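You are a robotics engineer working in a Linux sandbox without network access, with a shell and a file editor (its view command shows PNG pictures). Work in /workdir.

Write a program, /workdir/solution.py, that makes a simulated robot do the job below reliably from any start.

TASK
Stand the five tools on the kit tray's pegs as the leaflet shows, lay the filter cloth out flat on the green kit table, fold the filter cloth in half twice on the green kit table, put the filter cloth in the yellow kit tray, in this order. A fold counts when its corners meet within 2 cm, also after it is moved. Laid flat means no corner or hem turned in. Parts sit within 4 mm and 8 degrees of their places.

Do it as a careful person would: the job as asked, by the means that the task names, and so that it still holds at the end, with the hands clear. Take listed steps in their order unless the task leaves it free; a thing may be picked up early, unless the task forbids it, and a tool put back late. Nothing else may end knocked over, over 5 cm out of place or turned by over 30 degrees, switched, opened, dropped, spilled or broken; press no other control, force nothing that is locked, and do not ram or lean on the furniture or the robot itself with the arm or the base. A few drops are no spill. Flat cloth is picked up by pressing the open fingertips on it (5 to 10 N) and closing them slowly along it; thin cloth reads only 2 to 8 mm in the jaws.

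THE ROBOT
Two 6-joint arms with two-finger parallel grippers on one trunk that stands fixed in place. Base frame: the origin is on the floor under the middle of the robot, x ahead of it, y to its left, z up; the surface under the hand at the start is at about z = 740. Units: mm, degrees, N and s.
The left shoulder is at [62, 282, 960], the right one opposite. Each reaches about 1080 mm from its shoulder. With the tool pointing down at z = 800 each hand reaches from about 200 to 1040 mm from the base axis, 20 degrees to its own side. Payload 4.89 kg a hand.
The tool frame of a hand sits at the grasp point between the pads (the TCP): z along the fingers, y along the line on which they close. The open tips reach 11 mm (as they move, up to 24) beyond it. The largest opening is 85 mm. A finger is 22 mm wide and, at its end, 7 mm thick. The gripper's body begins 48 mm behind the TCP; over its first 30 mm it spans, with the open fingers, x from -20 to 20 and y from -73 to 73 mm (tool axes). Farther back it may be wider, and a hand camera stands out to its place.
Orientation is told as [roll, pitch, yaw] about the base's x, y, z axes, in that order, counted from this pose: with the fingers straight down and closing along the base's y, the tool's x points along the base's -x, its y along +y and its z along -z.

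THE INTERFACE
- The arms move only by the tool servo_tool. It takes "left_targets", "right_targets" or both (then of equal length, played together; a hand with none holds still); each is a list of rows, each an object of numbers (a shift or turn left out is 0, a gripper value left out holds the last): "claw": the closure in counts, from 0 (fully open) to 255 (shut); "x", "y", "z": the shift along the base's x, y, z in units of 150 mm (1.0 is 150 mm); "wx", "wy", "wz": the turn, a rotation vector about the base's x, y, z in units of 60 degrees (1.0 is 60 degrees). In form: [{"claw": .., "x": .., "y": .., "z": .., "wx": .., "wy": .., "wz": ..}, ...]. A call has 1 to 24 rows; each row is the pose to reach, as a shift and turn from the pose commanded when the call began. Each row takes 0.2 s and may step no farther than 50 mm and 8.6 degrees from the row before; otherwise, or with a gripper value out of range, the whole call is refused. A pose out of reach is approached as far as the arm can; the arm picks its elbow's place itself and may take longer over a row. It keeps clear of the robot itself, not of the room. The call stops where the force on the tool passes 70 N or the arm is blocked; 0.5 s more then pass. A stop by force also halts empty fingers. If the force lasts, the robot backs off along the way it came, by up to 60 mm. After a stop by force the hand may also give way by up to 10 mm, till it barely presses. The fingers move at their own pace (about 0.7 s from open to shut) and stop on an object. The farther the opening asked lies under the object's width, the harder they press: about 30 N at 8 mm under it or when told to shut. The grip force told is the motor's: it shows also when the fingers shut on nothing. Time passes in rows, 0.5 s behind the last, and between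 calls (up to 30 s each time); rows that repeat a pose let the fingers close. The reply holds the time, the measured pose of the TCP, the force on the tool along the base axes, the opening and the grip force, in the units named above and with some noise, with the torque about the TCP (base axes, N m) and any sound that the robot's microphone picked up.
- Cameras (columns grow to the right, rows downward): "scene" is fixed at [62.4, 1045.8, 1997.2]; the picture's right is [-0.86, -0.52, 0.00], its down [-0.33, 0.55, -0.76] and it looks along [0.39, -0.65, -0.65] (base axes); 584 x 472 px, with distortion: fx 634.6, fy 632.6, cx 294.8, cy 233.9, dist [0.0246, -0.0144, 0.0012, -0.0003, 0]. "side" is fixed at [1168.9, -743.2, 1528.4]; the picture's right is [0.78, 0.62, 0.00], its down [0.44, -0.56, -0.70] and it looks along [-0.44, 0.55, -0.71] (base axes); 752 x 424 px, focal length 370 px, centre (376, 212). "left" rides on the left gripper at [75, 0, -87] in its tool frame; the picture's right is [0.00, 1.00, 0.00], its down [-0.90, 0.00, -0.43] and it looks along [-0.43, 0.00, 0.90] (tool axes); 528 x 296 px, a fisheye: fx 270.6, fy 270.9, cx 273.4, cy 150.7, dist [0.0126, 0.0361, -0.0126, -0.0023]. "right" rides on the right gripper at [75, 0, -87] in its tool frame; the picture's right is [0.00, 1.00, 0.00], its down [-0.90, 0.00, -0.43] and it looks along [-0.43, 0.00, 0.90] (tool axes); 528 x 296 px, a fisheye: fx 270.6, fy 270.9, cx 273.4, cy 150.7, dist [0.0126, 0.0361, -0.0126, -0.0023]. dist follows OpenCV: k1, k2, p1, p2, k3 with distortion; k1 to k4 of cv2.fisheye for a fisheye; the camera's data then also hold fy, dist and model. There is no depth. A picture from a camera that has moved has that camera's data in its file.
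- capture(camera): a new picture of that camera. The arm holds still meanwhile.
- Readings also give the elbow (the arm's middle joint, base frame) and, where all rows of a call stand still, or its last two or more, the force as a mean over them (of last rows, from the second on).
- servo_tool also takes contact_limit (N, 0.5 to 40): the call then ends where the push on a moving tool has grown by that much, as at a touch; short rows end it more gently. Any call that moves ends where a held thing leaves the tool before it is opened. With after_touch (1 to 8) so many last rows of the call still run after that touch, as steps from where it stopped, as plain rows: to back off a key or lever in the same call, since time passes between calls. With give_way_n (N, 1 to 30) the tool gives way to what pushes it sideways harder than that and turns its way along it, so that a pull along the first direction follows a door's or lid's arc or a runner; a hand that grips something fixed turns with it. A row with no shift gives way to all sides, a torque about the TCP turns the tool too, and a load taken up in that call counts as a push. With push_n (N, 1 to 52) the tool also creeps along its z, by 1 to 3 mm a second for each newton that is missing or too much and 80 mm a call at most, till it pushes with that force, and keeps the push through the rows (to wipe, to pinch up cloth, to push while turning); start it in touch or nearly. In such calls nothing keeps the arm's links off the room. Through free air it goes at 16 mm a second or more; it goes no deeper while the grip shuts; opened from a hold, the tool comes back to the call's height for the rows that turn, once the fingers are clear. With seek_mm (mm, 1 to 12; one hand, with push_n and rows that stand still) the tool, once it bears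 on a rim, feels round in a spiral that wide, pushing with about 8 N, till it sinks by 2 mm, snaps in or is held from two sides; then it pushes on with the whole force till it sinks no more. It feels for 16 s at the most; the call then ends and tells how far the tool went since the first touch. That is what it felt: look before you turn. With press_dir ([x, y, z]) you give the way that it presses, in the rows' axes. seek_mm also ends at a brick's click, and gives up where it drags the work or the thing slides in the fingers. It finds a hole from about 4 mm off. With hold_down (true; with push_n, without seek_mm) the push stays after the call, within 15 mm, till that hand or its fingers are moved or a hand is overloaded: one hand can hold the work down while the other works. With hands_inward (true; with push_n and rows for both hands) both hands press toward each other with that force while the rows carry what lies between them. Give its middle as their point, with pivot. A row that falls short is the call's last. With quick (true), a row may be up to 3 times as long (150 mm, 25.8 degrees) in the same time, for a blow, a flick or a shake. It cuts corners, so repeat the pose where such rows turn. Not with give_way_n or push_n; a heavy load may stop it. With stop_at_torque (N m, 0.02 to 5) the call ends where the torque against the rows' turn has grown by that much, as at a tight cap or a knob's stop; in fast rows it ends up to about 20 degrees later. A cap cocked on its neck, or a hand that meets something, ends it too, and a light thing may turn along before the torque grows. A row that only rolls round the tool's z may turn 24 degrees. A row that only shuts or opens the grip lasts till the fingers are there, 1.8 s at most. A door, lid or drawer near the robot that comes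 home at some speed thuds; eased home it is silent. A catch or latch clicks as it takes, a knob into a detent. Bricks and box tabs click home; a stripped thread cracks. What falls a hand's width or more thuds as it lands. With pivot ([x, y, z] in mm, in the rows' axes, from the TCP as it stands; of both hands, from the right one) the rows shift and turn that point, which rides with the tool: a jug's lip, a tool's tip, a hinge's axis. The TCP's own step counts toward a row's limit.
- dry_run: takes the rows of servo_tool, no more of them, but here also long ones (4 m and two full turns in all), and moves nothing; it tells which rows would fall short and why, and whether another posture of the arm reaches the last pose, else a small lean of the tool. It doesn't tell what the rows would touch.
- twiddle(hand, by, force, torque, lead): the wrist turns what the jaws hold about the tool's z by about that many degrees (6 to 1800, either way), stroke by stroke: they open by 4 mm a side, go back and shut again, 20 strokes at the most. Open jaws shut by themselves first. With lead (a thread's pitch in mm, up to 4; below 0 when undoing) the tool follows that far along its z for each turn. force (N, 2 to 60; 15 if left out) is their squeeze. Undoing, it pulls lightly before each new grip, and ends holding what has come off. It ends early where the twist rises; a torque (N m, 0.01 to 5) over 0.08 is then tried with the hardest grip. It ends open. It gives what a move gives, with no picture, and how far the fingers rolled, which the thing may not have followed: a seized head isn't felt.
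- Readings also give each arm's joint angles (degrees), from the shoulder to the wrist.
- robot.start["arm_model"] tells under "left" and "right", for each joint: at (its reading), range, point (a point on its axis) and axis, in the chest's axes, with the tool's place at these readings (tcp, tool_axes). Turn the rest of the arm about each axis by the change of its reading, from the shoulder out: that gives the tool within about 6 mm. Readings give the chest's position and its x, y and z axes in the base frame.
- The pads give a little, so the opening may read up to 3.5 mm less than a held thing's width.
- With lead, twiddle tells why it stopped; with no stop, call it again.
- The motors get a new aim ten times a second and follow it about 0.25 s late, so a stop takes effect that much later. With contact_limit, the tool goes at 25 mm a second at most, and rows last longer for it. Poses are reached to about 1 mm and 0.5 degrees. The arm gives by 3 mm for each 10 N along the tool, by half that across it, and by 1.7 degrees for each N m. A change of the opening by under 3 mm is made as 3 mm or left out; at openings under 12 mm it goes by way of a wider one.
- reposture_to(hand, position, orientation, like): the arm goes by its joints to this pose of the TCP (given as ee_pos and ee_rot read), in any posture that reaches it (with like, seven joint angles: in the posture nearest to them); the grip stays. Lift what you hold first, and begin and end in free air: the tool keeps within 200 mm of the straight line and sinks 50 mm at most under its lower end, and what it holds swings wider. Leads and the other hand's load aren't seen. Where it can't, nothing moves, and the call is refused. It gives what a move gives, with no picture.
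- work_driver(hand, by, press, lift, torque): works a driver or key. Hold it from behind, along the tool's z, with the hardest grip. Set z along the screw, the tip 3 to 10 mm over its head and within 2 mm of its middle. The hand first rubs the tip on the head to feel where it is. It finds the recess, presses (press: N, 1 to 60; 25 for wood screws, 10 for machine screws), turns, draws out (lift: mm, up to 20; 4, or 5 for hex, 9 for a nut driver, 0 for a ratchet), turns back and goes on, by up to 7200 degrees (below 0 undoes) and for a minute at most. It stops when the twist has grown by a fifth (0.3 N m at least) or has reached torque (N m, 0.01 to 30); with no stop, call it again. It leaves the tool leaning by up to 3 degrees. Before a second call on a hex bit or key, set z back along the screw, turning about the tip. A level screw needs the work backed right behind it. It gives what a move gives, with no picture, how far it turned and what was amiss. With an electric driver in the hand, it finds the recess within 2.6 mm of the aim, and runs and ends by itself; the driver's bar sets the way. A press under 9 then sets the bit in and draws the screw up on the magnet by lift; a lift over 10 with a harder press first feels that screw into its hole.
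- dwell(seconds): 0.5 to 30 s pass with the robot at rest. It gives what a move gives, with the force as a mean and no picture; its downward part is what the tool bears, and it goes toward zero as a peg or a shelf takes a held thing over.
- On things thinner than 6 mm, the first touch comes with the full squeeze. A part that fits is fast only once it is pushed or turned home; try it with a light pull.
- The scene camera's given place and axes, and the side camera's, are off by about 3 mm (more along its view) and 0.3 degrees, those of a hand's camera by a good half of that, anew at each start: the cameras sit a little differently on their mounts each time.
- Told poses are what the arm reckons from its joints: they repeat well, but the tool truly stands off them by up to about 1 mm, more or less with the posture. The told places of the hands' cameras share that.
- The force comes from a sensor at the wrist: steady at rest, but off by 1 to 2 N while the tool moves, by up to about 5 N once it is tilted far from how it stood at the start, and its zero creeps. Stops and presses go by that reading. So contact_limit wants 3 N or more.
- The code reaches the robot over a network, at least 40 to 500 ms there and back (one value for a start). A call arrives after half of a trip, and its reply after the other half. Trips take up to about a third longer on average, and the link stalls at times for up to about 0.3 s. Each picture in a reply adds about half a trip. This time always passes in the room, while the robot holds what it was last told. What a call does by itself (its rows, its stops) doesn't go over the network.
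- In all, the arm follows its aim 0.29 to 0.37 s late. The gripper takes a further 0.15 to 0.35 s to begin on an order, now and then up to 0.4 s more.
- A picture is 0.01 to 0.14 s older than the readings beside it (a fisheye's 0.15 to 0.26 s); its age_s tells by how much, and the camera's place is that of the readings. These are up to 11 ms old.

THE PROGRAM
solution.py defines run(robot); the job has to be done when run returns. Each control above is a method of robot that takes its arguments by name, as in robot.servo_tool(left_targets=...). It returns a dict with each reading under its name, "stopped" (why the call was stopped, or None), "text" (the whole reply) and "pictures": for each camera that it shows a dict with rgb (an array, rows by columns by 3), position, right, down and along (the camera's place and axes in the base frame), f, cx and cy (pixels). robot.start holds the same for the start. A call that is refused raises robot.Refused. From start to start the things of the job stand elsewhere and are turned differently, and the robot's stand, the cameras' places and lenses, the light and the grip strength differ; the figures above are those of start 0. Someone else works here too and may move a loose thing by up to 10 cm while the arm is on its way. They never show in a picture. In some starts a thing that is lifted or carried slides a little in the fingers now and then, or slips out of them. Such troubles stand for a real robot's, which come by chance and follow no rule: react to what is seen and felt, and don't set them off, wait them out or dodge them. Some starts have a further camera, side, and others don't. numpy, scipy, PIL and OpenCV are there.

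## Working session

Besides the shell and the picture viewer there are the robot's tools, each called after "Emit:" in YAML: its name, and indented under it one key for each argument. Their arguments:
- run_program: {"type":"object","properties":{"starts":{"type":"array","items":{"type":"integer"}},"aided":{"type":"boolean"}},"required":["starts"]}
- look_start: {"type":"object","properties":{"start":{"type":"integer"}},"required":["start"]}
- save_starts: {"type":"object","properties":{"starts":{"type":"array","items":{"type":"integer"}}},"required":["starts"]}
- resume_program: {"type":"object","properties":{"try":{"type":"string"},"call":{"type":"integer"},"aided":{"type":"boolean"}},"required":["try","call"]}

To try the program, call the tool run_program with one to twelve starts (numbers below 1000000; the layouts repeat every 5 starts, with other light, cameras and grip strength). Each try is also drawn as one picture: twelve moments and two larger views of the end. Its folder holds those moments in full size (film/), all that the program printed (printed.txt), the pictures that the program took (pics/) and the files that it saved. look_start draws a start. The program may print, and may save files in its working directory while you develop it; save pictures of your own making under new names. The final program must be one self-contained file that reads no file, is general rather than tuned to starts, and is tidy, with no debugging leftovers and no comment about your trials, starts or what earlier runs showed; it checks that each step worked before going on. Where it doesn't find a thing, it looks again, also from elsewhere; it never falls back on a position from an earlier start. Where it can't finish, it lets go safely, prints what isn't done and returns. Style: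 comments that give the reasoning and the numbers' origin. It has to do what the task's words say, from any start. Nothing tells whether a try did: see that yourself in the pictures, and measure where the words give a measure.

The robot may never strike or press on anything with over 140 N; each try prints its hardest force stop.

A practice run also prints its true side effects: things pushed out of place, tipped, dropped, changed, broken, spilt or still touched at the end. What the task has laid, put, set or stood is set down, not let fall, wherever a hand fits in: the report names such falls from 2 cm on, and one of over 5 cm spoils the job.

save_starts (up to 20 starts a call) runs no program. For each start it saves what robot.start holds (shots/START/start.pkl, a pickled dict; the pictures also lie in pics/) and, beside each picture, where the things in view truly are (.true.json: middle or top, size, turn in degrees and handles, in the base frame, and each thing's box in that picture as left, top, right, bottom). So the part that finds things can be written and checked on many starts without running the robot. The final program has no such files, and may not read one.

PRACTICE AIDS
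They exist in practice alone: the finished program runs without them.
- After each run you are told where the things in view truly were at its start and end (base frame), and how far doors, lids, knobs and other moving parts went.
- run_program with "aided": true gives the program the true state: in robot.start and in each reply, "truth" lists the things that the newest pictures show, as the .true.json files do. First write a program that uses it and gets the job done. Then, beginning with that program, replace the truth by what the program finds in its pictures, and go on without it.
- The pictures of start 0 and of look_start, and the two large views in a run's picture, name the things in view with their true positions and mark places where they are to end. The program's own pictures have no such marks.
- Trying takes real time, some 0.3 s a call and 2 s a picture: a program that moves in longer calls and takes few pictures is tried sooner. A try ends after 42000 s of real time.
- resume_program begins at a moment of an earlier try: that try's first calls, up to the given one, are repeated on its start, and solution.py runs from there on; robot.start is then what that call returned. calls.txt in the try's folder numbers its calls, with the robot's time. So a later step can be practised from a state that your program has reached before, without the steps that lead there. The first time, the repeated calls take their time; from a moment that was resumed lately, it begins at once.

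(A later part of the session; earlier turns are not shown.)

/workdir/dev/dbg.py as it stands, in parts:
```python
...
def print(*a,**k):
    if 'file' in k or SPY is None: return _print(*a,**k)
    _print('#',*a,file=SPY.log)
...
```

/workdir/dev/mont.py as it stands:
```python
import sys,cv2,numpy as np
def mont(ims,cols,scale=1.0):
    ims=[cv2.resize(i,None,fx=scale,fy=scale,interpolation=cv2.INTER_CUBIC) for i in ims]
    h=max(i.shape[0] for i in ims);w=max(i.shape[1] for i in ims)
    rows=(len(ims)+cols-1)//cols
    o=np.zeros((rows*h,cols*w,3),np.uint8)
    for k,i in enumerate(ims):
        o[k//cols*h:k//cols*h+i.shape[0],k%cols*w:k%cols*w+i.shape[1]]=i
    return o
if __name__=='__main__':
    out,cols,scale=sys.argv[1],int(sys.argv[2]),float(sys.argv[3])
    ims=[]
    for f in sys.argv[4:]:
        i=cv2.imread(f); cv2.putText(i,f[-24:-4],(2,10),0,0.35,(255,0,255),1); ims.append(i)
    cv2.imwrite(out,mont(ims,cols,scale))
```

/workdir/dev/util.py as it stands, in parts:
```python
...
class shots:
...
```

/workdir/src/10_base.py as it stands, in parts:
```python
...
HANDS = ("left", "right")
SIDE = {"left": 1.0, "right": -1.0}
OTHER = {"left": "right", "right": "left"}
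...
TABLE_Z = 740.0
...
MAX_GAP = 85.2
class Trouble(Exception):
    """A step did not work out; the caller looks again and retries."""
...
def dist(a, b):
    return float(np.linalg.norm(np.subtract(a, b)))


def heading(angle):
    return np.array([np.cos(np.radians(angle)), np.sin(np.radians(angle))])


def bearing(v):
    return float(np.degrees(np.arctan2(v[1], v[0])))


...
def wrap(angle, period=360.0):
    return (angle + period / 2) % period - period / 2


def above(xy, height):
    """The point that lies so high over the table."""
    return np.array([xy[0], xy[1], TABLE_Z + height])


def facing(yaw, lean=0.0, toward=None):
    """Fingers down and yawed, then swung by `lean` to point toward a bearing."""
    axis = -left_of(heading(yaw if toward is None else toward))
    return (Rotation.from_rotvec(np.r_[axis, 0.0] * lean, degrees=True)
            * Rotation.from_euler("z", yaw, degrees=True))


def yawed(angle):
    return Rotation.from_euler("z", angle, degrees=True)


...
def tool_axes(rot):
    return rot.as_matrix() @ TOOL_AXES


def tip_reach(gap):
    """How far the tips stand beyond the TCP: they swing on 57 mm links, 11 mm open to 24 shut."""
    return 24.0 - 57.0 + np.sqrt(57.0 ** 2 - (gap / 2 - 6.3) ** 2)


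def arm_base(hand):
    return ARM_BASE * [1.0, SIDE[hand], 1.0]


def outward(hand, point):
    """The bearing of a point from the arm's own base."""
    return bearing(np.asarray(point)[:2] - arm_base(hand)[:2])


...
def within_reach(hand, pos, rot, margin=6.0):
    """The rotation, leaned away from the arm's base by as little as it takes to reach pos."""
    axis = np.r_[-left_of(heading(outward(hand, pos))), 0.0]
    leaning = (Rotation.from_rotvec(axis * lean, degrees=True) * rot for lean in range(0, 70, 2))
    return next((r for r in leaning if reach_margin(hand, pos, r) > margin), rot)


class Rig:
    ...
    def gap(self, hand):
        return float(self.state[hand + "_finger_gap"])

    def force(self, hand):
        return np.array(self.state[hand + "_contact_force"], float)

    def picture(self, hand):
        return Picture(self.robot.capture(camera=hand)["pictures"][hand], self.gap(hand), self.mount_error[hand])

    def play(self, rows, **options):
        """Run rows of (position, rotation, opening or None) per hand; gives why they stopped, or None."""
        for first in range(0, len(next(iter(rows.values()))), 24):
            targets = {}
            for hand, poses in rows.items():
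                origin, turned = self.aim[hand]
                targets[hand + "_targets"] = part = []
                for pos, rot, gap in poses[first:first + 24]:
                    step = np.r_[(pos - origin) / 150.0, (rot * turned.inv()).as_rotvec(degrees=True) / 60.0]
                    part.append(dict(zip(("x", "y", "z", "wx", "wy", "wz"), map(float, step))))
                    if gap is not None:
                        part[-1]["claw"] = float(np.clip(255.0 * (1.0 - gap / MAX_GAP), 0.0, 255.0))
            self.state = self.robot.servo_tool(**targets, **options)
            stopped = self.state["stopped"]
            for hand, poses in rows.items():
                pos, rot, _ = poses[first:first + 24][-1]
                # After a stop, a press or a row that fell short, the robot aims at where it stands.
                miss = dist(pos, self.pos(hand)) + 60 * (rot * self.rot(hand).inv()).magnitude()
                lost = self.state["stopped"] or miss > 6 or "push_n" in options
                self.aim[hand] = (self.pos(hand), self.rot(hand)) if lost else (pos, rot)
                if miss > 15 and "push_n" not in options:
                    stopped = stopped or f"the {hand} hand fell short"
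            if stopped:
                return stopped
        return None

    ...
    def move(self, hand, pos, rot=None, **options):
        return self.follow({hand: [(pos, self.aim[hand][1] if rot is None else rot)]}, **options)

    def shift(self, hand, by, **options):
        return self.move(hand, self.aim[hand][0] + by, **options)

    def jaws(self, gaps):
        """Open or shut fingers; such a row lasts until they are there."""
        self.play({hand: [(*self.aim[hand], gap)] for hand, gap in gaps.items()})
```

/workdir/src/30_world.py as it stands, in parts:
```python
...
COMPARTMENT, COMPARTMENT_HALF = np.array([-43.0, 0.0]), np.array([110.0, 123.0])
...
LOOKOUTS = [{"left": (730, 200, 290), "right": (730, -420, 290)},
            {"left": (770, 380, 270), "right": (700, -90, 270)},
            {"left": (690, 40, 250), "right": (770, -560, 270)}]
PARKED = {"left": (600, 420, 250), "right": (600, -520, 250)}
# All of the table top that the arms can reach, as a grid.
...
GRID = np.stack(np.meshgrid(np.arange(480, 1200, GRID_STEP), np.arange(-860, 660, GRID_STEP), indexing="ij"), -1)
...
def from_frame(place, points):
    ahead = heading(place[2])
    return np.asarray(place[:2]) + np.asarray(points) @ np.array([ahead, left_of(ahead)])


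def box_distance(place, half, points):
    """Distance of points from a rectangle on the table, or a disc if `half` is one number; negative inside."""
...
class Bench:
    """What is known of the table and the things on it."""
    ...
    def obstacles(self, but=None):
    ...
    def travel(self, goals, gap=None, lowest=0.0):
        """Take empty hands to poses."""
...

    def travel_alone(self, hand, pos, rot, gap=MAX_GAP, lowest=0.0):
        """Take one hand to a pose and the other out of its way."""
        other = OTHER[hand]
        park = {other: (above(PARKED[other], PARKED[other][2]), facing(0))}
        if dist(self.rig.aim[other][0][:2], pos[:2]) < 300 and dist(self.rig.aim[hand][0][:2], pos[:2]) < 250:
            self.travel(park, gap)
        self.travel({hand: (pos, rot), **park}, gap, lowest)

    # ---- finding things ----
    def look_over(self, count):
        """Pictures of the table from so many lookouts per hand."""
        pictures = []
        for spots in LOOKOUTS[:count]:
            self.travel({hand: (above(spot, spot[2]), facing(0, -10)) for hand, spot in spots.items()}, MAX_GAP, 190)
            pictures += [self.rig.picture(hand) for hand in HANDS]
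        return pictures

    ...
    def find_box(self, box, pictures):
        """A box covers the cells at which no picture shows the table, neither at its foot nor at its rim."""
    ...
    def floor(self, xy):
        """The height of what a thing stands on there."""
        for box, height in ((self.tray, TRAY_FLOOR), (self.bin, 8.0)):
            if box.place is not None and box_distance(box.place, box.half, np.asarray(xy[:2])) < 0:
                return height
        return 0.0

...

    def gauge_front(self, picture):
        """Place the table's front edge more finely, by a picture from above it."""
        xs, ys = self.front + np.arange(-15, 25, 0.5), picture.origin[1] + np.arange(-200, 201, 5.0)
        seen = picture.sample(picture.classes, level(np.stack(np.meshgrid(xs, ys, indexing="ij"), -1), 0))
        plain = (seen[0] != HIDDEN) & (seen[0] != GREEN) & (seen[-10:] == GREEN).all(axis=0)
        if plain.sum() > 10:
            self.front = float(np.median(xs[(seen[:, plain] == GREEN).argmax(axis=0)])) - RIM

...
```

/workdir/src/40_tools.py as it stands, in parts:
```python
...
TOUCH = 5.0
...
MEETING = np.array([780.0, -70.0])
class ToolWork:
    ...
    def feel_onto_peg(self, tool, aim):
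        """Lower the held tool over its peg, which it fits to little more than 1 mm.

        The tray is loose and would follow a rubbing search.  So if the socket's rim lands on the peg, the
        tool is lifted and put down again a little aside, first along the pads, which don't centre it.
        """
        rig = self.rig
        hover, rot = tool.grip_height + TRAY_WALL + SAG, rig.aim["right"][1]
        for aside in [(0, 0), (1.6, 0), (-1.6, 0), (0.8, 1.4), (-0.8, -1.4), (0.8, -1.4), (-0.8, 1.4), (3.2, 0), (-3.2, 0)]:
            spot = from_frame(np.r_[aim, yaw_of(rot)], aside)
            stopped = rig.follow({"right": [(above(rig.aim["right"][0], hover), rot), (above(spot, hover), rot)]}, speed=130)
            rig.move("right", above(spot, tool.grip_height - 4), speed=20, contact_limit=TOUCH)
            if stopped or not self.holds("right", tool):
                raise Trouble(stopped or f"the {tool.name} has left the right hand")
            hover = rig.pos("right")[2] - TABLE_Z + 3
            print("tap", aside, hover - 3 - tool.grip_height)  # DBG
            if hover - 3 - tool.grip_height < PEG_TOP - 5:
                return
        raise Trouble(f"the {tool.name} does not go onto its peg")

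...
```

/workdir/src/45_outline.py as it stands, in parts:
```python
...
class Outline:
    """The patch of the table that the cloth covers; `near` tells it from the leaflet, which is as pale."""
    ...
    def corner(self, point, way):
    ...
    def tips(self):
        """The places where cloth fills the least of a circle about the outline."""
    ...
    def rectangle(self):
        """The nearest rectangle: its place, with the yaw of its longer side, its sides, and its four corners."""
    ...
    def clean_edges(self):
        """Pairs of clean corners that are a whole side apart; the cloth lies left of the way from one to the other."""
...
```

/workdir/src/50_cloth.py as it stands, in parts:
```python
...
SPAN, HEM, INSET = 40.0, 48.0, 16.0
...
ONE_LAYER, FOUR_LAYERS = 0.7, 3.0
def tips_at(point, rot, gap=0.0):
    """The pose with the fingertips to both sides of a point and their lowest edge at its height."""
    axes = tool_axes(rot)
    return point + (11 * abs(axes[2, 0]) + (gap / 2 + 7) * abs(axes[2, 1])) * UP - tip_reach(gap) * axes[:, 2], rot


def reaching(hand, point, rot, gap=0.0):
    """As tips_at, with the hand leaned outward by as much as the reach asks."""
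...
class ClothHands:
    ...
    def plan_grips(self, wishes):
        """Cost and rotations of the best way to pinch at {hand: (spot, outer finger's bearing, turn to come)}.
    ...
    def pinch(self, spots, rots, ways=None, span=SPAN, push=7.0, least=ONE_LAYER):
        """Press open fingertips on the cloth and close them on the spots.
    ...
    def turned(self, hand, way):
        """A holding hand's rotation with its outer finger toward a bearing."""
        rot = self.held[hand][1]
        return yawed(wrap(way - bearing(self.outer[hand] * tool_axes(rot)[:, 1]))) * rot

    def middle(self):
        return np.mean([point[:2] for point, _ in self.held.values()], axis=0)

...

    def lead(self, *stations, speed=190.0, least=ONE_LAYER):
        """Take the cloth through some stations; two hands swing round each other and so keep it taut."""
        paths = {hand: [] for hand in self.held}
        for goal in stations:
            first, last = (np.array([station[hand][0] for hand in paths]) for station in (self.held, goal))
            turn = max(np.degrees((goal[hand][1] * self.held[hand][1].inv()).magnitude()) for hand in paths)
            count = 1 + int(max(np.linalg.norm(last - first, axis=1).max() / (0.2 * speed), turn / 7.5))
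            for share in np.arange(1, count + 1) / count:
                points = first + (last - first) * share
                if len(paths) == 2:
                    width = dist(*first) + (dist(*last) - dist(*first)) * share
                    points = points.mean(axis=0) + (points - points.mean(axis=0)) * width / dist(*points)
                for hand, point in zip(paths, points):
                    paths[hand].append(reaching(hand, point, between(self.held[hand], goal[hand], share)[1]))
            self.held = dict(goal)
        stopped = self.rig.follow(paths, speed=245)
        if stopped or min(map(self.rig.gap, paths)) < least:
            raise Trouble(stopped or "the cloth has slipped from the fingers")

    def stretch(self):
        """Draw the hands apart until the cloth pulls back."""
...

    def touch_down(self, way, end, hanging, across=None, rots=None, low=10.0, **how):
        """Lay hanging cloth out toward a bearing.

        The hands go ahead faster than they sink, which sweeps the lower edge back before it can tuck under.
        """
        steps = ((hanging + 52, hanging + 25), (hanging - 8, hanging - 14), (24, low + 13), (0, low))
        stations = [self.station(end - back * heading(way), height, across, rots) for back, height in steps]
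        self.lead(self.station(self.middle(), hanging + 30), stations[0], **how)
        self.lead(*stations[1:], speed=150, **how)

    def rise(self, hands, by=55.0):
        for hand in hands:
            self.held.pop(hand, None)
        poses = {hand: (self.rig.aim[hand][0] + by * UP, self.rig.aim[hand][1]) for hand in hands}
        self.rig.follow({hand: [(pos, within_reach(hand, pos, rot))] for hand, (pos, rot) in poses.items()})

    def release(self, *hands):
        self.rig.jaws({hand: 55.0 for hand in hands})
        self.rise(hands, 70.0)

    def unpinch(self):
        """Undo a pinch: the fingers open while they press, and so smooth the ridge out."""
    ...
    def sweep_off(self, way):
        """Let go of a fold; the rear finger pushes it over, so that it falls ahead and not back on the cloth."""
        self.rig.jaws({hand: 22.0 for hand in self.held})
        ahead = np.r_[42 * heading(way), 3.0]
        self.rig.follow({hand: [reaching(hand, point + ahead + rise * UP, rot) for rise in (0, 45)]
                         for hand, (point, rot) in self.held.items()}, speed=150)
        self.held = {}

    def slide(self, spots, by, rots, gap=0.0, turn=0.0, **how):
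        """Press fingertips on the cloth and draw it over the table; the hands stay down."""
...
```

```bash
cd /workdir && cat > src/55_clothwork.py <<'E'

# --------------------------------------------------------------------------
# The cloth's steps.  The lowest point of a hanging cloth is a corner, and so is the tail of one that
# is laid out in a line.  That gives both ends of a diagonal, those a third corner, and that a side.
# --------------------------------------------------------------------------
# The cloth's sides after 0, 1 and 2 folds; a fold's loop takes up some 3 mm.
FOLDED = np.array([(LONG, SHORT), (SHORT, LONG / 2 - 3), (LONG / 2 - 3, SHORT / 2 - 3)])
# A corner that is taken along its bisector is held this far from its tip.
EAR = 55.0
# The half that ends up on top comes out some 4 mm the longer, so the crease is set off toward it.
CREASE_OFFSET = 2.0
# The folded cloth is stiff enough to stand out this far over the table's edge.
OVERHANG = 32.0


def corner_grip(tip, end):
    """The spot and the outer finger's bearing for a corner at the first (-1) or last (1) end of an edge, or alone (0)."""
    way = tip.way - 45 * end
    return tip.point - (HEM if end else EAR) * heading(way) - end * INSET * heading(way + 90), way


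class ClothWork:
    def __init__(self, bench):
        self.bench = bench
        self.rig = bench.rig
        self.hands = ClothHands(bench)
        self.near = None
        # How many folds have been made since the cloth was seen flat, and which way it was last laid.
        self.folds = 0
        self.last_way = None

    def tray_side(self):
        tray = self.bench.tray
        return from_frame(tray.place, tray.half * [(1, 1), (1, -1), (-1, 1), (-1, -1)])[:, 1].max()

    def place_for(self, width):
        """The middle of the best place for the open cloth, so wide along the table's edge, and the room around it."""
        bench, half = self.bench, np.array([LONG + SHORT - width, width]) / 2
        border = np.array([p for s in np.linspace(-1, 1, 60) for p in ((s, 1), (1, s))]) * half
        tray_room = np.arange(-40.0, 60.0, 2.0)
        middles = np.array([(bench.front + 14 + half[0], self.tray_side() + half[1] + room) for room in tray_room])
        bin_room = np.full(len(middles), 100.0) if bench.bin.place is None else box_distance(
            bench.bin.place, bench.bin.half, middles[:, None] + border).min(axis=1)
        room = np.minimum(np.minimum(tray_room, bin_room), 36.0)
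        # Where it does not fit, its left side at least is to lie free, to be taken next.
        best = room.argmax() if room.max() >= 0 else np.argmax(np.minimum(bin_room, 10.0) + 0.1 * tray_room)
        return middles[best], room.max()

    # ---- looking ----

    def look(self, hand, spots, height, cloth_height=1.0):
        """The outline as one hand sees it from some spots; shut fingers hide the least."""
        pictures = []
        for spot in spots:
            pose = above(spot, height), within_reach(hand, above(spot, height), facing(0, -10))
            if self.hands.held:
                self.bench.travel({hand: pose}, 0.0)
            else:
                self.bench.travel_alone(hand, *pose, gap=0.0)
            pictures.append(self.rig.picture(hand))
        if hand == "right":
            self.bench.gauge_front(pictures[0])
        outline = Outline(self.bench, pictures, self.near, cloth_height)
        self.near = outline.middle
        return outline

    def overview(self):
        """Two views of the whole cloth, from as close as its size allows."""
        ahead, aside, height = ((-25, 80, 270), (-16, 65, 200), (28, 45, 150))[self.folds]
        x = np.clip(self.near[0] + ahead, self.bench.front + 100, self.bench.front + 200)
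        return self.look("left" if self.near[1] > 130 else "right", [(x, self.near[1] + s * aside) for s in (-1, 1)],
                         height, self.bench.floor(self.near) + 1 + 3 * self.folds)

    def search(self):
        """Find the cloth anywhere on the table, by what it hides at the height of a heap's girth."""
        bench = self.bench
        near = self.near if self.near is not None else bench.heap[0][:2] if bench.heap is not None else MEETING
        try:
            outline = Outline(bench, bench.look_over(2), near, 25.0)
        except Trouble:
            outline = Outline(bench, bench.look_over(len(LOOKOUTS)), near)
        self.near = outline.middle
        return outline

    def folds_seen(self, outline):
        """Whether the outline is that of the cloth flat or neatly folded, as it should be by now."""
        _, sides, corners = outline.rectangle()
        excess = sides - FOLDED[self.folds]
        fill = len(outline.cells) * CELL ** 2 / sides.prod()
        print("folds", self.folds, "excess", excess, "fill %.3f" % fill, "flaws", [int(c.flaw) for c in corners], _)  # DBG
        if self.folds == 0:
            return np.abs(excess).max() < 9 and fill > 0.975 and max(tip.flaw for tip in corners) < CLEAN
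        return excess.min() > -9 and excess.max() < 17 and fill > 0.94

    # ---- taking hold ----

    def plan_corners(self, corners, way=None):
        grips = {hand: corner_grip(*corner) for hand, corner in corners.items()}
        return self.hands.plan_grips({hand: (spot, out, 0.0 if way is None else wrap(way - out))
                                      for hand, (spot, out) in grips.items()})

    def take_corners(self, corners, way=None):
        """Pinch {hand: (tip, end)}, after a last look at each from close by."""
        _, rots = self.plan_corners(corners, way)
        if rots is None:
            raise Trouble("the fingers can't get at the cloth's corner")
        self.bench.travel({hand: reaching(hand, above(tip.point - 25 * heading(tip.way), 60), rots[hand], MAX_GAP)
                           for hand, (tip, _) in corners.items()}, MAX_GAP)
        spots, ways = {}, {}
        for hand, (tip, end) in corners.items():
            seen = Outline(self.bench, [self.rig.picture(hand)], tip.point).corner(tip.point, tip.way)
            print(hand, "corner", tip, "->", seen)  # DBG
            if dist(seen.point, tip.point) > 22:
                raise Trouble("the cloth's corner is no longer where it was")
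            spots[hand], ways[hand] = corner_grip(seen, end)
            rots[hand] = yawed(seen.way - tip.way) * rots[hand]
        self.hands.pinch(spots, rots, ways)

    def take_heap(self):
        """Take a fold of the heap, as high up as there is one, and well away from any wall under it."""
        bench, outline = self.bench, self.search()
        bench.heap = None
        hand = "left" if outline.middle[1] > -60 else "right"
        cells = outline.cells
        depth = ndimage.distance_transform_edt(outline.mask)[outline.mask] * CELL
        walls = np.min([box_distance(place, half, cells) for place, half, _ in bench.obstacles()], axis=0)
        far = np.linalg.norm(cells - arm_base(hand)[:2], axis=1) - 890
        spot = cells[np.argmax(np.minimum(depth, 45) + 2 * np.minimum(walls, 50) - 0.3 * np.maximum(far, 0))]
        rot = reaching(hand, above(spot, 100), facing(outward(hand, spot)))[1]
        bench.travel_alone(hand, *tips_at(above(spot, 100), rot), gap=52.0, lowest=130)
        for height in (40.0, 20.0):
            self.rig.move(hand, *tips_at(above(spot, height), rot), contact_limit=TOUCH)
            self.rig.jaws({hand: 0.0})
            if self.rig.gap(hand) > 2 * ONE_LAYER:
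                self.hands.held[hand] = (above(spot, height), rot)
                return
            self.rig.jaws({hand: 52.0})
        self.hands.pinch({hand: spot}, {hand: rot})

    def take_anywhere(self, outline):
        """Take the tip that is most like a corner, or else the heap."""
        for tip in sorted(outline.tips(), key=lambda tip: tip.flaw - 2 * dist(tip.point, outline.middle)):
            hand = "left" if tip.point[1] > 0 else "right"
            if tip.point[0] > self.bench.front + 12 and self.plan_corners({hand: (tip, 0)})[1]:
                self.bench.park(OTHER[hand])
                return self.take_corners({hand: (tip, 0)})
        self.take_heap()

    # ---- opening it ----

    def lay_in_line(self):
        """The one holding hand lays the cloth out along the table's front, toward its own side; gives where it ends."""
        hand, = self.hands.held
        end = np.array([self.bench.front + 110, 330.0 if hand == "left" else self.tray_side() + 40])
        self.hands.touch_down(90 * SIDE[hand], end, 420.0, rots={hand: facing(0)}, flatter=1.15 if hand == "left" else 1.0)
        self.near = end - (0, 120 * SIDE[hand])
        return end

    def take_diagonal(self):
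        """Lay the cloth out and take its tail, hand over hand, until the two hands hold opposite corners."""
        for _ in range(5):
            hand, = self.hands.held
            self.bench.park(OTHER[hand])
            end = self.lay_in_line()
            outline = self.look(OTHER[hand], [end + (25, -370 * SIDE[hand])], 230)
            tail = max(outline.tips(), key=lambda tip: dist(tip.point, end))
            whole = dist(tail.point, end) > np.hypot(LONG, SHORT) - EAR - 25
            print("tail", tail, dist(tail.point, end))  # DBG
            if not whole:
                self.hands.release(hand)
                self.bench.park(hand)
            self.take_corners({OTHER[hand]: (tail, 0)})
            if whole:
                return
        raise Trouble("the cloth does not hang out to its full length")

    def open_roughly(self):
        """Laid down from its diagonal, the cloth shows its other corners as two peaks; the left hand moves on to one."""
        bench, hands = self.bench, self.hands
        self.take_diagonal()
        drop = LONG * SHORT / np.hypot(LONG, SHORT)
        y = self.tray_side() + 60 + np.hypot(LONG, SHORT) / 2 - EAR
        hands.lead(hands.station(np.array([bench.front + 150, y]), drop + 40, 90, {hand: facing(0) for hand in HANDS}))
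        hands.stretch()
        hands.touch_down(180, np.array([bench.front + 35, y]), drop)
        hands.release("left")
        bench.gauge_bin()
        self.near = np.array([bench.front + 130, y])
        outline = self.look("left", [(bench.front + 190, y + 50)], 220)
        anchor = hands.held["right"][0][:2]
        # The right hand holds its corner this far along each of the two sides.
        along = EAR * np.sqrt(0.5)
        peaks = [(tip.flaw + 5 * abs(dist(tip.point, anchor) - np.hypot(side - along, along)) + self.crowding(side)
                  + self.plan_corners({"left": (tip, 1)}, 0)[0], tip, side)
                 for tip in outline.tips() if tip.point[0] > anchor[0] + drop / 2 for side in (LONG, SHORT)]
        print("peaks", peaks)  # DBG
        cost, tip, side = min(peaks, key=lambda peak: peak[0], default=(np.inf, None, None))
        if cost == np.inf:
            raise Trouble("no third corner of the cloth shows")
        self.take_corners({"left": (tip, 1)}, 0)
        self.lay_open(0, side, {"left": hands.turned("left", 0), "right": facing(45)}, (along - INSET) / 2)

    def crowding(self, width):
        return 8.0 * np.clip(12 - self.place_for(width)[1], 0, 25)

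    def lay_open(self, way, width, rots, aside=0.0):
        """Hang the cloth from the side that the hands hold, and lay it out away from the robot (0) or toward it (180)."""
        bench, hands = self.bench, self.hands
        (x, y), _ = self.place_for(width)
        self.near, self.last_way = np.array([x, y]), way
        depth = LONG + SHORT - width
        hanging, end = depth - HEM, x + (depth / 2 - HEM) * heading(way)[0]

        def station(at, height):
            return hands.station(np.array([at, y + aside]), height, 90, rots)
        hands.lead(hands.station(hands.middle(), hanging + 20), station(bench.front + 100, hanging + 25))
        if aside:
            hands.stretch()
        if way:
            hands.touch_down(way, np.array([end, y]), hanging, low=5.0)
            return hands.unpinch()
        # Drawn in over the table's edge, the cloth is combed flat.  Upright, the hands reach only so far.
        reached = min(end, 860.0)
        last = [station(reached - 60, 45), station(reached, 5)]
        for point, _ in (station["right"] for station in last):
            point[1] = max(point[1], self.tray_side() + 18)
        hands.lead(station(bench.front - 35, hanging), station(bench.front - 40, 80), *last)
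        spots = {hand: point[:2] + (10, -30 * SIDE[hand]) for hand, (point, _) in hands.held.items()}
        hands.unpinch()
        if end > reached + 3:
            hands.slide(spots, np.array([end - reached, 0.0]), {hand: facing(0) for hand in HANDS})
            hands.rise(HANDS)

    def relay(self, outline):
        """Lay the cloth anew from a side that lies well, if there is one: hems at the lower side fall out."""
        plans = []
        for (first, last, side), way in itertools.product(outline.clean_edges(), (0, 180)):
            out = bearing(last.point - first.point) - 90
            if abs(wrap(way - out)) < 105:
                corners = dict(zip(HANDS if way else HANDS[::-1], ((first, -1), (last, 1))))
                again = self.last_way is not None and abs(wrap(out - self.last_way)) < 45
                cost = self.plan_corners(corners, way)[0] + first.flaw + last.flaw + self.crowding(side)
                plans.append((cost + 250 * again + 0.2 * way, corners, way, side))
        print("edges", [(int(p[0]) if p[0] < 1e9 else None, [c[0].point for c in p[1].values()], *p[2:]) for p in plans])  # DBG
        cost, corners, way, side = min(plans, key=lambda plan: plan[0], default=(np.inf, None, None, None))
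        if cost < np.inf:
            self.take_corners(corners, way)
            self.lay_open(way, side, {hand: self.hands.turned(hand, way) for hand in HANDS})
        return cost < np.inf

    # ---- folding and stowing ----

    def fold_once(self, outline):
        """Both hands lift the cloth by its midline, so that the halves hang together, and lay it down."""
        hands = self.hands
        place, sides, _ = outline.rectangle()
        way = wrap(place[2] - 45, 180) + 45
        across = heading(wrap(way - 45, 180) + 135)
        spots = {hand: place[:2] - CREASE_OFFSET * heading(way) + SIDE[hand] * (sides[1] / 2 - INSET - 2) * across
                 for hand in HANDS}
        _, rots = hands.plan_grips({hand: (spot, way, 0.0) for hand, spot in spots.items()})
        if rots is None:
            raise Trouble("the fingers can't get at the cloth's midline")
        self.bench.travel({hand: tips_at(above(spots[hand], 45), rots[hand], SPAN) for hand in HANDS}, SPAN)
        hands.pinch(spots, rots)
        self.folds, self.near = 1, np.array([min(place[0], self.bench.front + 165), place[1]])
        hands.touch_down(way, self.near + (LONG / 4 - SPAN / 2) * heading(way), (LONG - SPAN) / 2)
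        hands.sweep_off(way)

    def fold_again(self, outline):
        """The same with one hand, whose wide pinch takes in both layers and makes a ridge stiff enough to stand out."""
        hands = self.hands
        place, _, _ = outline.rectangle()
        yaw = wrap(place[2] + 135, 180) - 45
        spot = place[:2] + CREASE_OFFSET * heading(yaw + 90)
        rot = reaching("right", above(spot, 45), facing(yaw))[1]
        self.bench.travel_alone("right", *tips_at(above(spot, 45), rot, 80.0), gap=80.0)
        hands.pinch({"right": spot}, {"right": rot}, span=80.0, push=8.0, least=FOUR_LAYERS)
        # The new fold ends near the table's edge, where both hands get at it.
        end = np.array([self.bench.front + 58, max(self.tray_side() + 130, -120.0)])
        self.folds, self.near = 2, end + (35, 0)
        # The outer corners sag by some 15 mm.
        hands.touch_down(180, end, SHORT / 2 - 40 + 15, rots={"right": facing(-90)})
        hands.sweep_off(180)

    def stow(self, outline):
        """A pinch from above would miss the lower of four layers, and they would shift.

        So the left hand slides the fold out over the table's edge, where the right one takes it by its faces.
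        """
        rig, bench, hands = self.rig, self.bench, self.hands
        place, sides, _ = outline.rectangle()
        y, askew = place[1], wrap(place[2] - 90, 180)
        by = np.array([bench.front - OVERHANG + sides[1] / 2 - place[0], 0.0])
        # The elbow's end stop lets the hand lean by some 80 degrees here.
        leaning = facing(-90, 72, 0)
        grip = above((bench.front - 5, y), 3) - tip_reach(0) * tool_axes(leaning)[:, 2]
        way_in = [(above((bench.front - 80, y), 130), facing(-90)), (grip - 45 * tool_axes(leaning)[:, 2], leaning)]
        bench.travel({"right": way_in[0]}, 66.0)
        stopped = rig.move("right", *way_in[1])
        hands.slide({"left": place[:2]}, by, {"left": facing(askew)}, gap=70.0, turn=-askew, hold_down=True)
        stopped = stopped or rig.move("right", grip, speed=120)
        rig.jaws({"right": 0.0})
        if stopped or not FOUR_LAYERS < rig.gap("right") < 12:
            rig.jaws({"right": 66.0})
            rig.move("right", *way_in[1])
            rig.shift("left", np.r_[OVERHANG + 18, 0, 0], speed=60, push_n=5.0, press_dir=[0, 0, -1])
            bench.park("left")
            rig.move("right", *way_in[0])
            raise Trouble(stopped or "the fingers have missed the folded cloth")
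        bench.park("left")
        hands.held["right"] = (above((bench.front - 5, y), -3), leaning)
        # The cloth is laid in over the tray's left wall, and ends in the middle of its compartment.
        tray, hanging = bench.tray.place, sides[1] - OVERHANG + 5
        wall, upright = bench.tray.half[1], facing(tray[2])
        self.near = from_frame(tray, COMPARTMENT)
        steps = [(wall + 75, hanging + 33), (wall, 100), (wall - 52, 55), (wall - 102, 42), (sides[1] / 2 - hanging, 16)]
        stations = [hands.station(from_frame(tray, (COMPARTMENT[0], aside)), height, rots={"right": upright})
                    for aside, height in steps]
        hands.lead(hands.station(np.array([bench.front + 10, y]), 45, rots={"right": facing(-90, 40, 0)}),
                   hands.station(np.array([bench.front + 80, y]), hanging + 33, rots={"right": facing(-90)}), stations[0],
                   speed=150)
        hands.lead(*stations[1:], speed=150)
        hands.sweep_off(tray[2] - 90)

    # ---- the whole step ----

    def recover(self):
        """Hands on the table let go; of hands in the air, one keeps the cloth, to lay it out anew."""
        rig, hands = self.rig, self.hands
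        hands.held = {hand: (rig.pos(hand) + tip_reach(0) * tool_axes(rig.rot(hand))[:, 2], rig.rot(hand))
                      for hand in hands.held}
        if any(point[2] > TABLE_Z + 25 for point, _ in hands.held.values()):
            self.folds = 0
            keeper = next((hand for hand in HANDS[::-1] if hand in hands.held and rig.gap(hand) > ONE_LAYER), None)
            for hand in set(hands.held) - {keeper}:
                hands.release(hand)
        elif hands.held:
            hands.unpinch()
        if not hands.held:
            self.search()

    def advance(self):
        """Look at the cloth and take it one step on; gives whether it is seen folded in the tray."""
        if self.near is None:
            self.take_heap()
        if self.hands.held:
            self.open_roughly()
        outline = self.overview()
        if not self.folds_seen(outline):
            if self.folds:
                self.folds = 0
                raise Trouble("the fold has come out askew")
            if not self.relay(outline):
                self.take_anywhere(outline)
        elif self.folds == 2 and self.bench.floor(outline.middle):
            return True
        else:
            (self.fold_once, self.fold_again, self.stow)[self.folds](outline)
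        return False

    def finish(self):
        """Lay the cloth flat, fold it twice and stow it; gives whether that worked."""
        troubled = False
        for _ in range(30):
            try:
                if troubled:
                    self.recover()
                troubled = False
                if self.advance():
                    return True
            except Trouble as trouble:
                print(f"filter cloth: {trouble}")
                troubled = True
        return False
E
python3 - <<'E'
p='/workdir/src/50_cloth.py'; s=open(p).read()
s=s.replace("rots=None, low=10.0, **how):","rots=None, low=10.0, flatter=1.0):").replace("end - back * heading(way), height, across, rots)","end - flatter * back * heading(way), height, rots=rots)").replace("hanging, across=None, rots=None, low","hanging, rots=None, low")
s=s.replace("self.lead(self.station(self.middle(), hanging + 30), stations[0], **how)\n        self.lead(*stations[1:], speed=150, **how)","height = max(min(hanging + 30, 330), *(point[2] - TABLE_Z for point, _ in self.held.values()))\n        self.lead(self.station(self.middle(), height), stations[0])\n        self.lead(*stations[1:], speed=170)")
s=s.replace("def lead(self, *stations, speed=190.0, least=ONE_LAYER):","def lead(self, *stations, speed=200.0):").replace("min(map(self.rig.gap, paths)) < least:","min(map(self.rig.gap, paths)) < ONE_LAYER:")
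open(p,'w').write(s)
p='/workdir/src/30_world.py'; s=open(p).read()
s=s.replace('''    def travel_alone(self, hand, pos, rot, gap=MAX_GAP, lowest=0.0):
        """Take one hand to a pose and the other out of its way."""
        other = OTHER[hand]
        park = {other: (above(PARKED[other], PARKED[other][2]), facing(0))}
        if dist(self.rig.aim[other][0][:2], pos[:2]) < 300 and dist(self.rig.aim[hand][0][:2], pos[:2]) < 250:
            self.travel(park, gap)
        self.travel({hand: (pos, rot), **park}, gap, lowest)
''','''    def park(self, hand):
        self.travel({hand: PARKED[hand]})

    def travel_alone(self, hand, pos, rot, gap=MAX_GAP, lowest=0.0):
        """Take one hand to a pose and the other out of its way."""
        other = OTHER[hand]
        if dist(self.rig.aim[other][0][:2], pos[:2]) < 300 and dist(self.rig.aim[hand][0][:2], pos[:2]) < 250:
            self.park(other)
        self.travel({hand: (pos, rot), other: PARKED[other]}, gap, lowest)
''')
s=s.replace('''PARKED = {"left": (600, 420, 250), "right": (600, -520, 250)}''','''PARKED = {"left": (above((580, 460), 250), facing(0)), "right": (above((600, -520), 250), facing(0))}''')
s=s.replace('''    def gauge_front(self, picture):''','''    def gauge_bin(self):
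        """Place the bin anew, once the cloth no longer hides it."""
        if self.bin.place is not None:
            pictures = []
            for aside in (70, -70):
                pos = above((min(self.bin.place[0] - 120, 800.0), self.bin.place[1] + aside), 250)
                self.travel({"left": (pos, within_reach("left", pos, facing(0)))}, 0.0)
                pictures.append(self.rig.picture("left"))
            before, self.bin.place = self.bin.place, None
            found = self.find_box(self.bin, pictures)
            self.bin.place = before if found is None else found

    def gauge_front(self, picture):''')
open(p,'w').write(s)
p='/workdir/src/10_base.py'; s=open(p).read()
s=s.replace('''                lost = self.state["stopped"] or miss > 6 or "push_n" in options
''','''                give = 1.5 + 0.6 * np.linalg.norm(self.force(hand))
                lost = self.state["stopped"] or miss > give or "push_n" in options
''')
open(p,'w').write(s)
p='/workdir/src/40_tools.py'; s=open(p).read()
s=s.replace('''(above(spot, hover), rot)]}, speed=130)
''','''(above(spot, hover), rot)]}, speed=130)
            rig.aim["right"] = (rig.pos("right"), rot)
''')
open(p,'w').write(s)
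E
cat > tmp/t2.py <<'E'
import sys; sys.path.insert(0,'/workdir/dev')
from util import *
import time
class B: front=599.; top=(GRID[...,0]>603)&(GRID[...,1]>-736)&(GRID[...,1]<536)
for run,i,near,h in ((14,2,(780,-140),1),(16,1,(760,-110),4),(17,3,(700,-110),7),(22,1,(700,-110),7),(16,3,(700,-110),7),(23,3,(762,-425),11),(21,4,(762,-425),11),(20,4,(762,-425),11),(18,5,(762,-425),11)):
    p=shots(run)[i]; t=time.time()
    b=B(); Bench.gauge_front(b,p)
    o=Outline(b,[p],near,h); pl,sd,cs=o.rectangle(); t1=time.time()-t
    print(run,'front',b.front,pl,sd,round(len(o.cells)*4/sd.prod(),3),[(c.point,int(c.flaw)) for c in cs],round(t1,1))
    print('   tips',[(c.point,int(c.way),int(c.flaw)) for c in o.tips()],len(list(o.clean_edges())))
E
python3 tmp/t2.py
```

```text
14 front 599.0 [ 780.8 -142.4    2.3] [349.7 295.8] 0.948 [(array([946.,   6.]), 72), (array([618.,  -2.]), 81), (array([ 609.7, -297.6]), 40), (array([ 960., -272.]), 738)] 0.6
   tips [(array([ 612.8, -297.2]), -132, 24), (array([ 960., -272.]), -44, 144), (array([946.,   6.]), 44, 2379), (array([613.8,  -1.5]), 138, 41)] 2
16 front 599.0 [ 779. -119.  180.] [260. 180.] 0.987 [(array([ 645., -209.]), 49), (array([ 911., -205.]), 194), (array([909., -27.]), 78), (array([649., -29.]), 10)] 0.3
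   tips [(array([ 650., -206.]), -138, 284), (array([ 908., -200.]), -39, 156), (array([910.5, -27.5]), 42, 91), (array([652., -30.]), 135, 81)] 0
17 front 599.0 [ 697.5 -120.3   88.7] [178.7 145.5] 0.969 [(array([623.4, -28.3]), 44), (array([ 624.3, -206.5]), 23), (array([ 768.4, -212. ]), 57), (array([770.8, -31.1]), 86)] 0.3
   tips [(array([ 622., -206.]), -138, 37), (array([ 767. , -213.5]), -48, 52), (array([768.8, -30.2]), 48, 80), (array([628., -30.]), 132, 1053)] 0
22 front 600.5 [ 690.5 -122.    92.4] [180.5 150.2] 0.961 [(array([613.2, -34.4]), 92), (array([ 619.7, -218.5]), 98), (array([ 771.1, -194.8]), 17), (array([764., -40.]), 200)] 0.2
   tips [(array([ 621.8, -220. ]), -127, 92), (array([ 744., -194.]), -50, 686), (array([ 770., -194.]), -42, 354), (array([768., -40.]), 35, 128), (array([615.2, -32.5]), 133, 73)] 0
16 front 599.0 [ 738.8 -100.5   86.9] [187.3 157.9] 0.973 [(array([665.8,   0.7]), 163), (array([ 668.5, -195.2]), 176), (array([ 815.8, -199.3]), 84), (array([812., -22.]), 134)] 0.3
   tips [(array([ 667.2, -194.8]), -130, 229), (array([ 815.2, -200. ]), -49, 78), (array([820., -32.]), 36, 137), (array([664. ,  -2.8]), 137, 133)] 0
23 front 599.0 [ 759.  -429.8    3.8] [178.8 156.8] 0.998 [(array([ 837.7, -344.1]), 95), (array([ 672., -358.]), 198), (array([ 675.5, -512. ]), 77), (array([ 857.1, -500.3]), 96)] 0.3
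   tips [(array([ 674.8, -511.8]), -132, 80), (array([ 856.8, -501.5]), -39, 102), (array([ 837.8, -344. ]), 53, 107), (array([ 670.2, -352. ]), 128, 181)] 0
21 front 599.0 [ 763. -417.  180.] [188. 128.] 1.018 [(array([ 670., -474.]), 142), (array([ 852., -480.]), 186), (array([ 852., -358.]), 426), (array([ 672., -362.]), 234)] 0.2
   tips [(array([ 668., -472.]), -138, 136), (array([ 854., -478.]), -42, 173), (array([ 852., -358.]), 39, 390), (array([ 678., -358.]), 129, 267)] 0
20 front 599.0 [ 758.2 -407.   179.9] [186.1 159.9] 0.976 [(array([ 664.9, -487. ]), 93), (array([ 851., -485.]), 79), (array([ 852., -342.]), 140), (array([ 683.8, -318.9]), 309)] 0.3
   tips [(array([ 667.5, -488.5]), -131, 99), (array([ 852., -483.]), -41, 97), (array([ 859. , -338.8]), 39, 56), (array([ 685. , -318.2]), 127, 114), (array([ 662., -364.]), 153, 568)] 0
18 front 599.0 [ 757.1 -446.8  171.7] [186.3 158.7] 0.994 [(array([ 654., -500.]), 280), (array([ 810.5, -541.5]), 273), (array([ 854., -378.]), 123), (array([ 675.4, -360.5]), 65)] 0.3
   tips [(array([ 645. , -498.5]), -155, 213), (array([ 812., -536.]), -58, 277), (array([ 854., -499.]), -32, 390), (array([ 854., -378.]), 39, 129), (array([ 673.5, -362.2]), 134, 89)] 0
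```

```bash
cd /workdir && ls src dev tmp runs && wc -l src/*.py
```

```text
dev:
base0.py
dbg.py
ev.py
exp.py
mk.sh
mont.py
show.py
t_cls.py
t_find.py
util.py

runs:
002_start1
003_start0
004_start0
005_start0
006_start0
007_start0
008_start1
008_start2
008_start4
009_start0
010_start3
011_start0
012_start0
013_start0
014_start0
015_start0
016_start0
017_start0
018_start0
019_start0
020_start0
021_start0
022_start0
023_start0

src:
10_base.py
20_vision.py
30_world.py
40_tools.py
45_outline.py
50_cloth.py
55_clothwork.py

tmp:
a.png
b.png
mj.py
o
t.py
t2.py
  216 src/10_base.py
  222 src/20_vision.py
  370 src/30_world.py
  341 src/40_tools.py
   86 src/45_outline.py
  172 src/50_cloth.py
  375 src/55_clothwork.py
 1782 total
```

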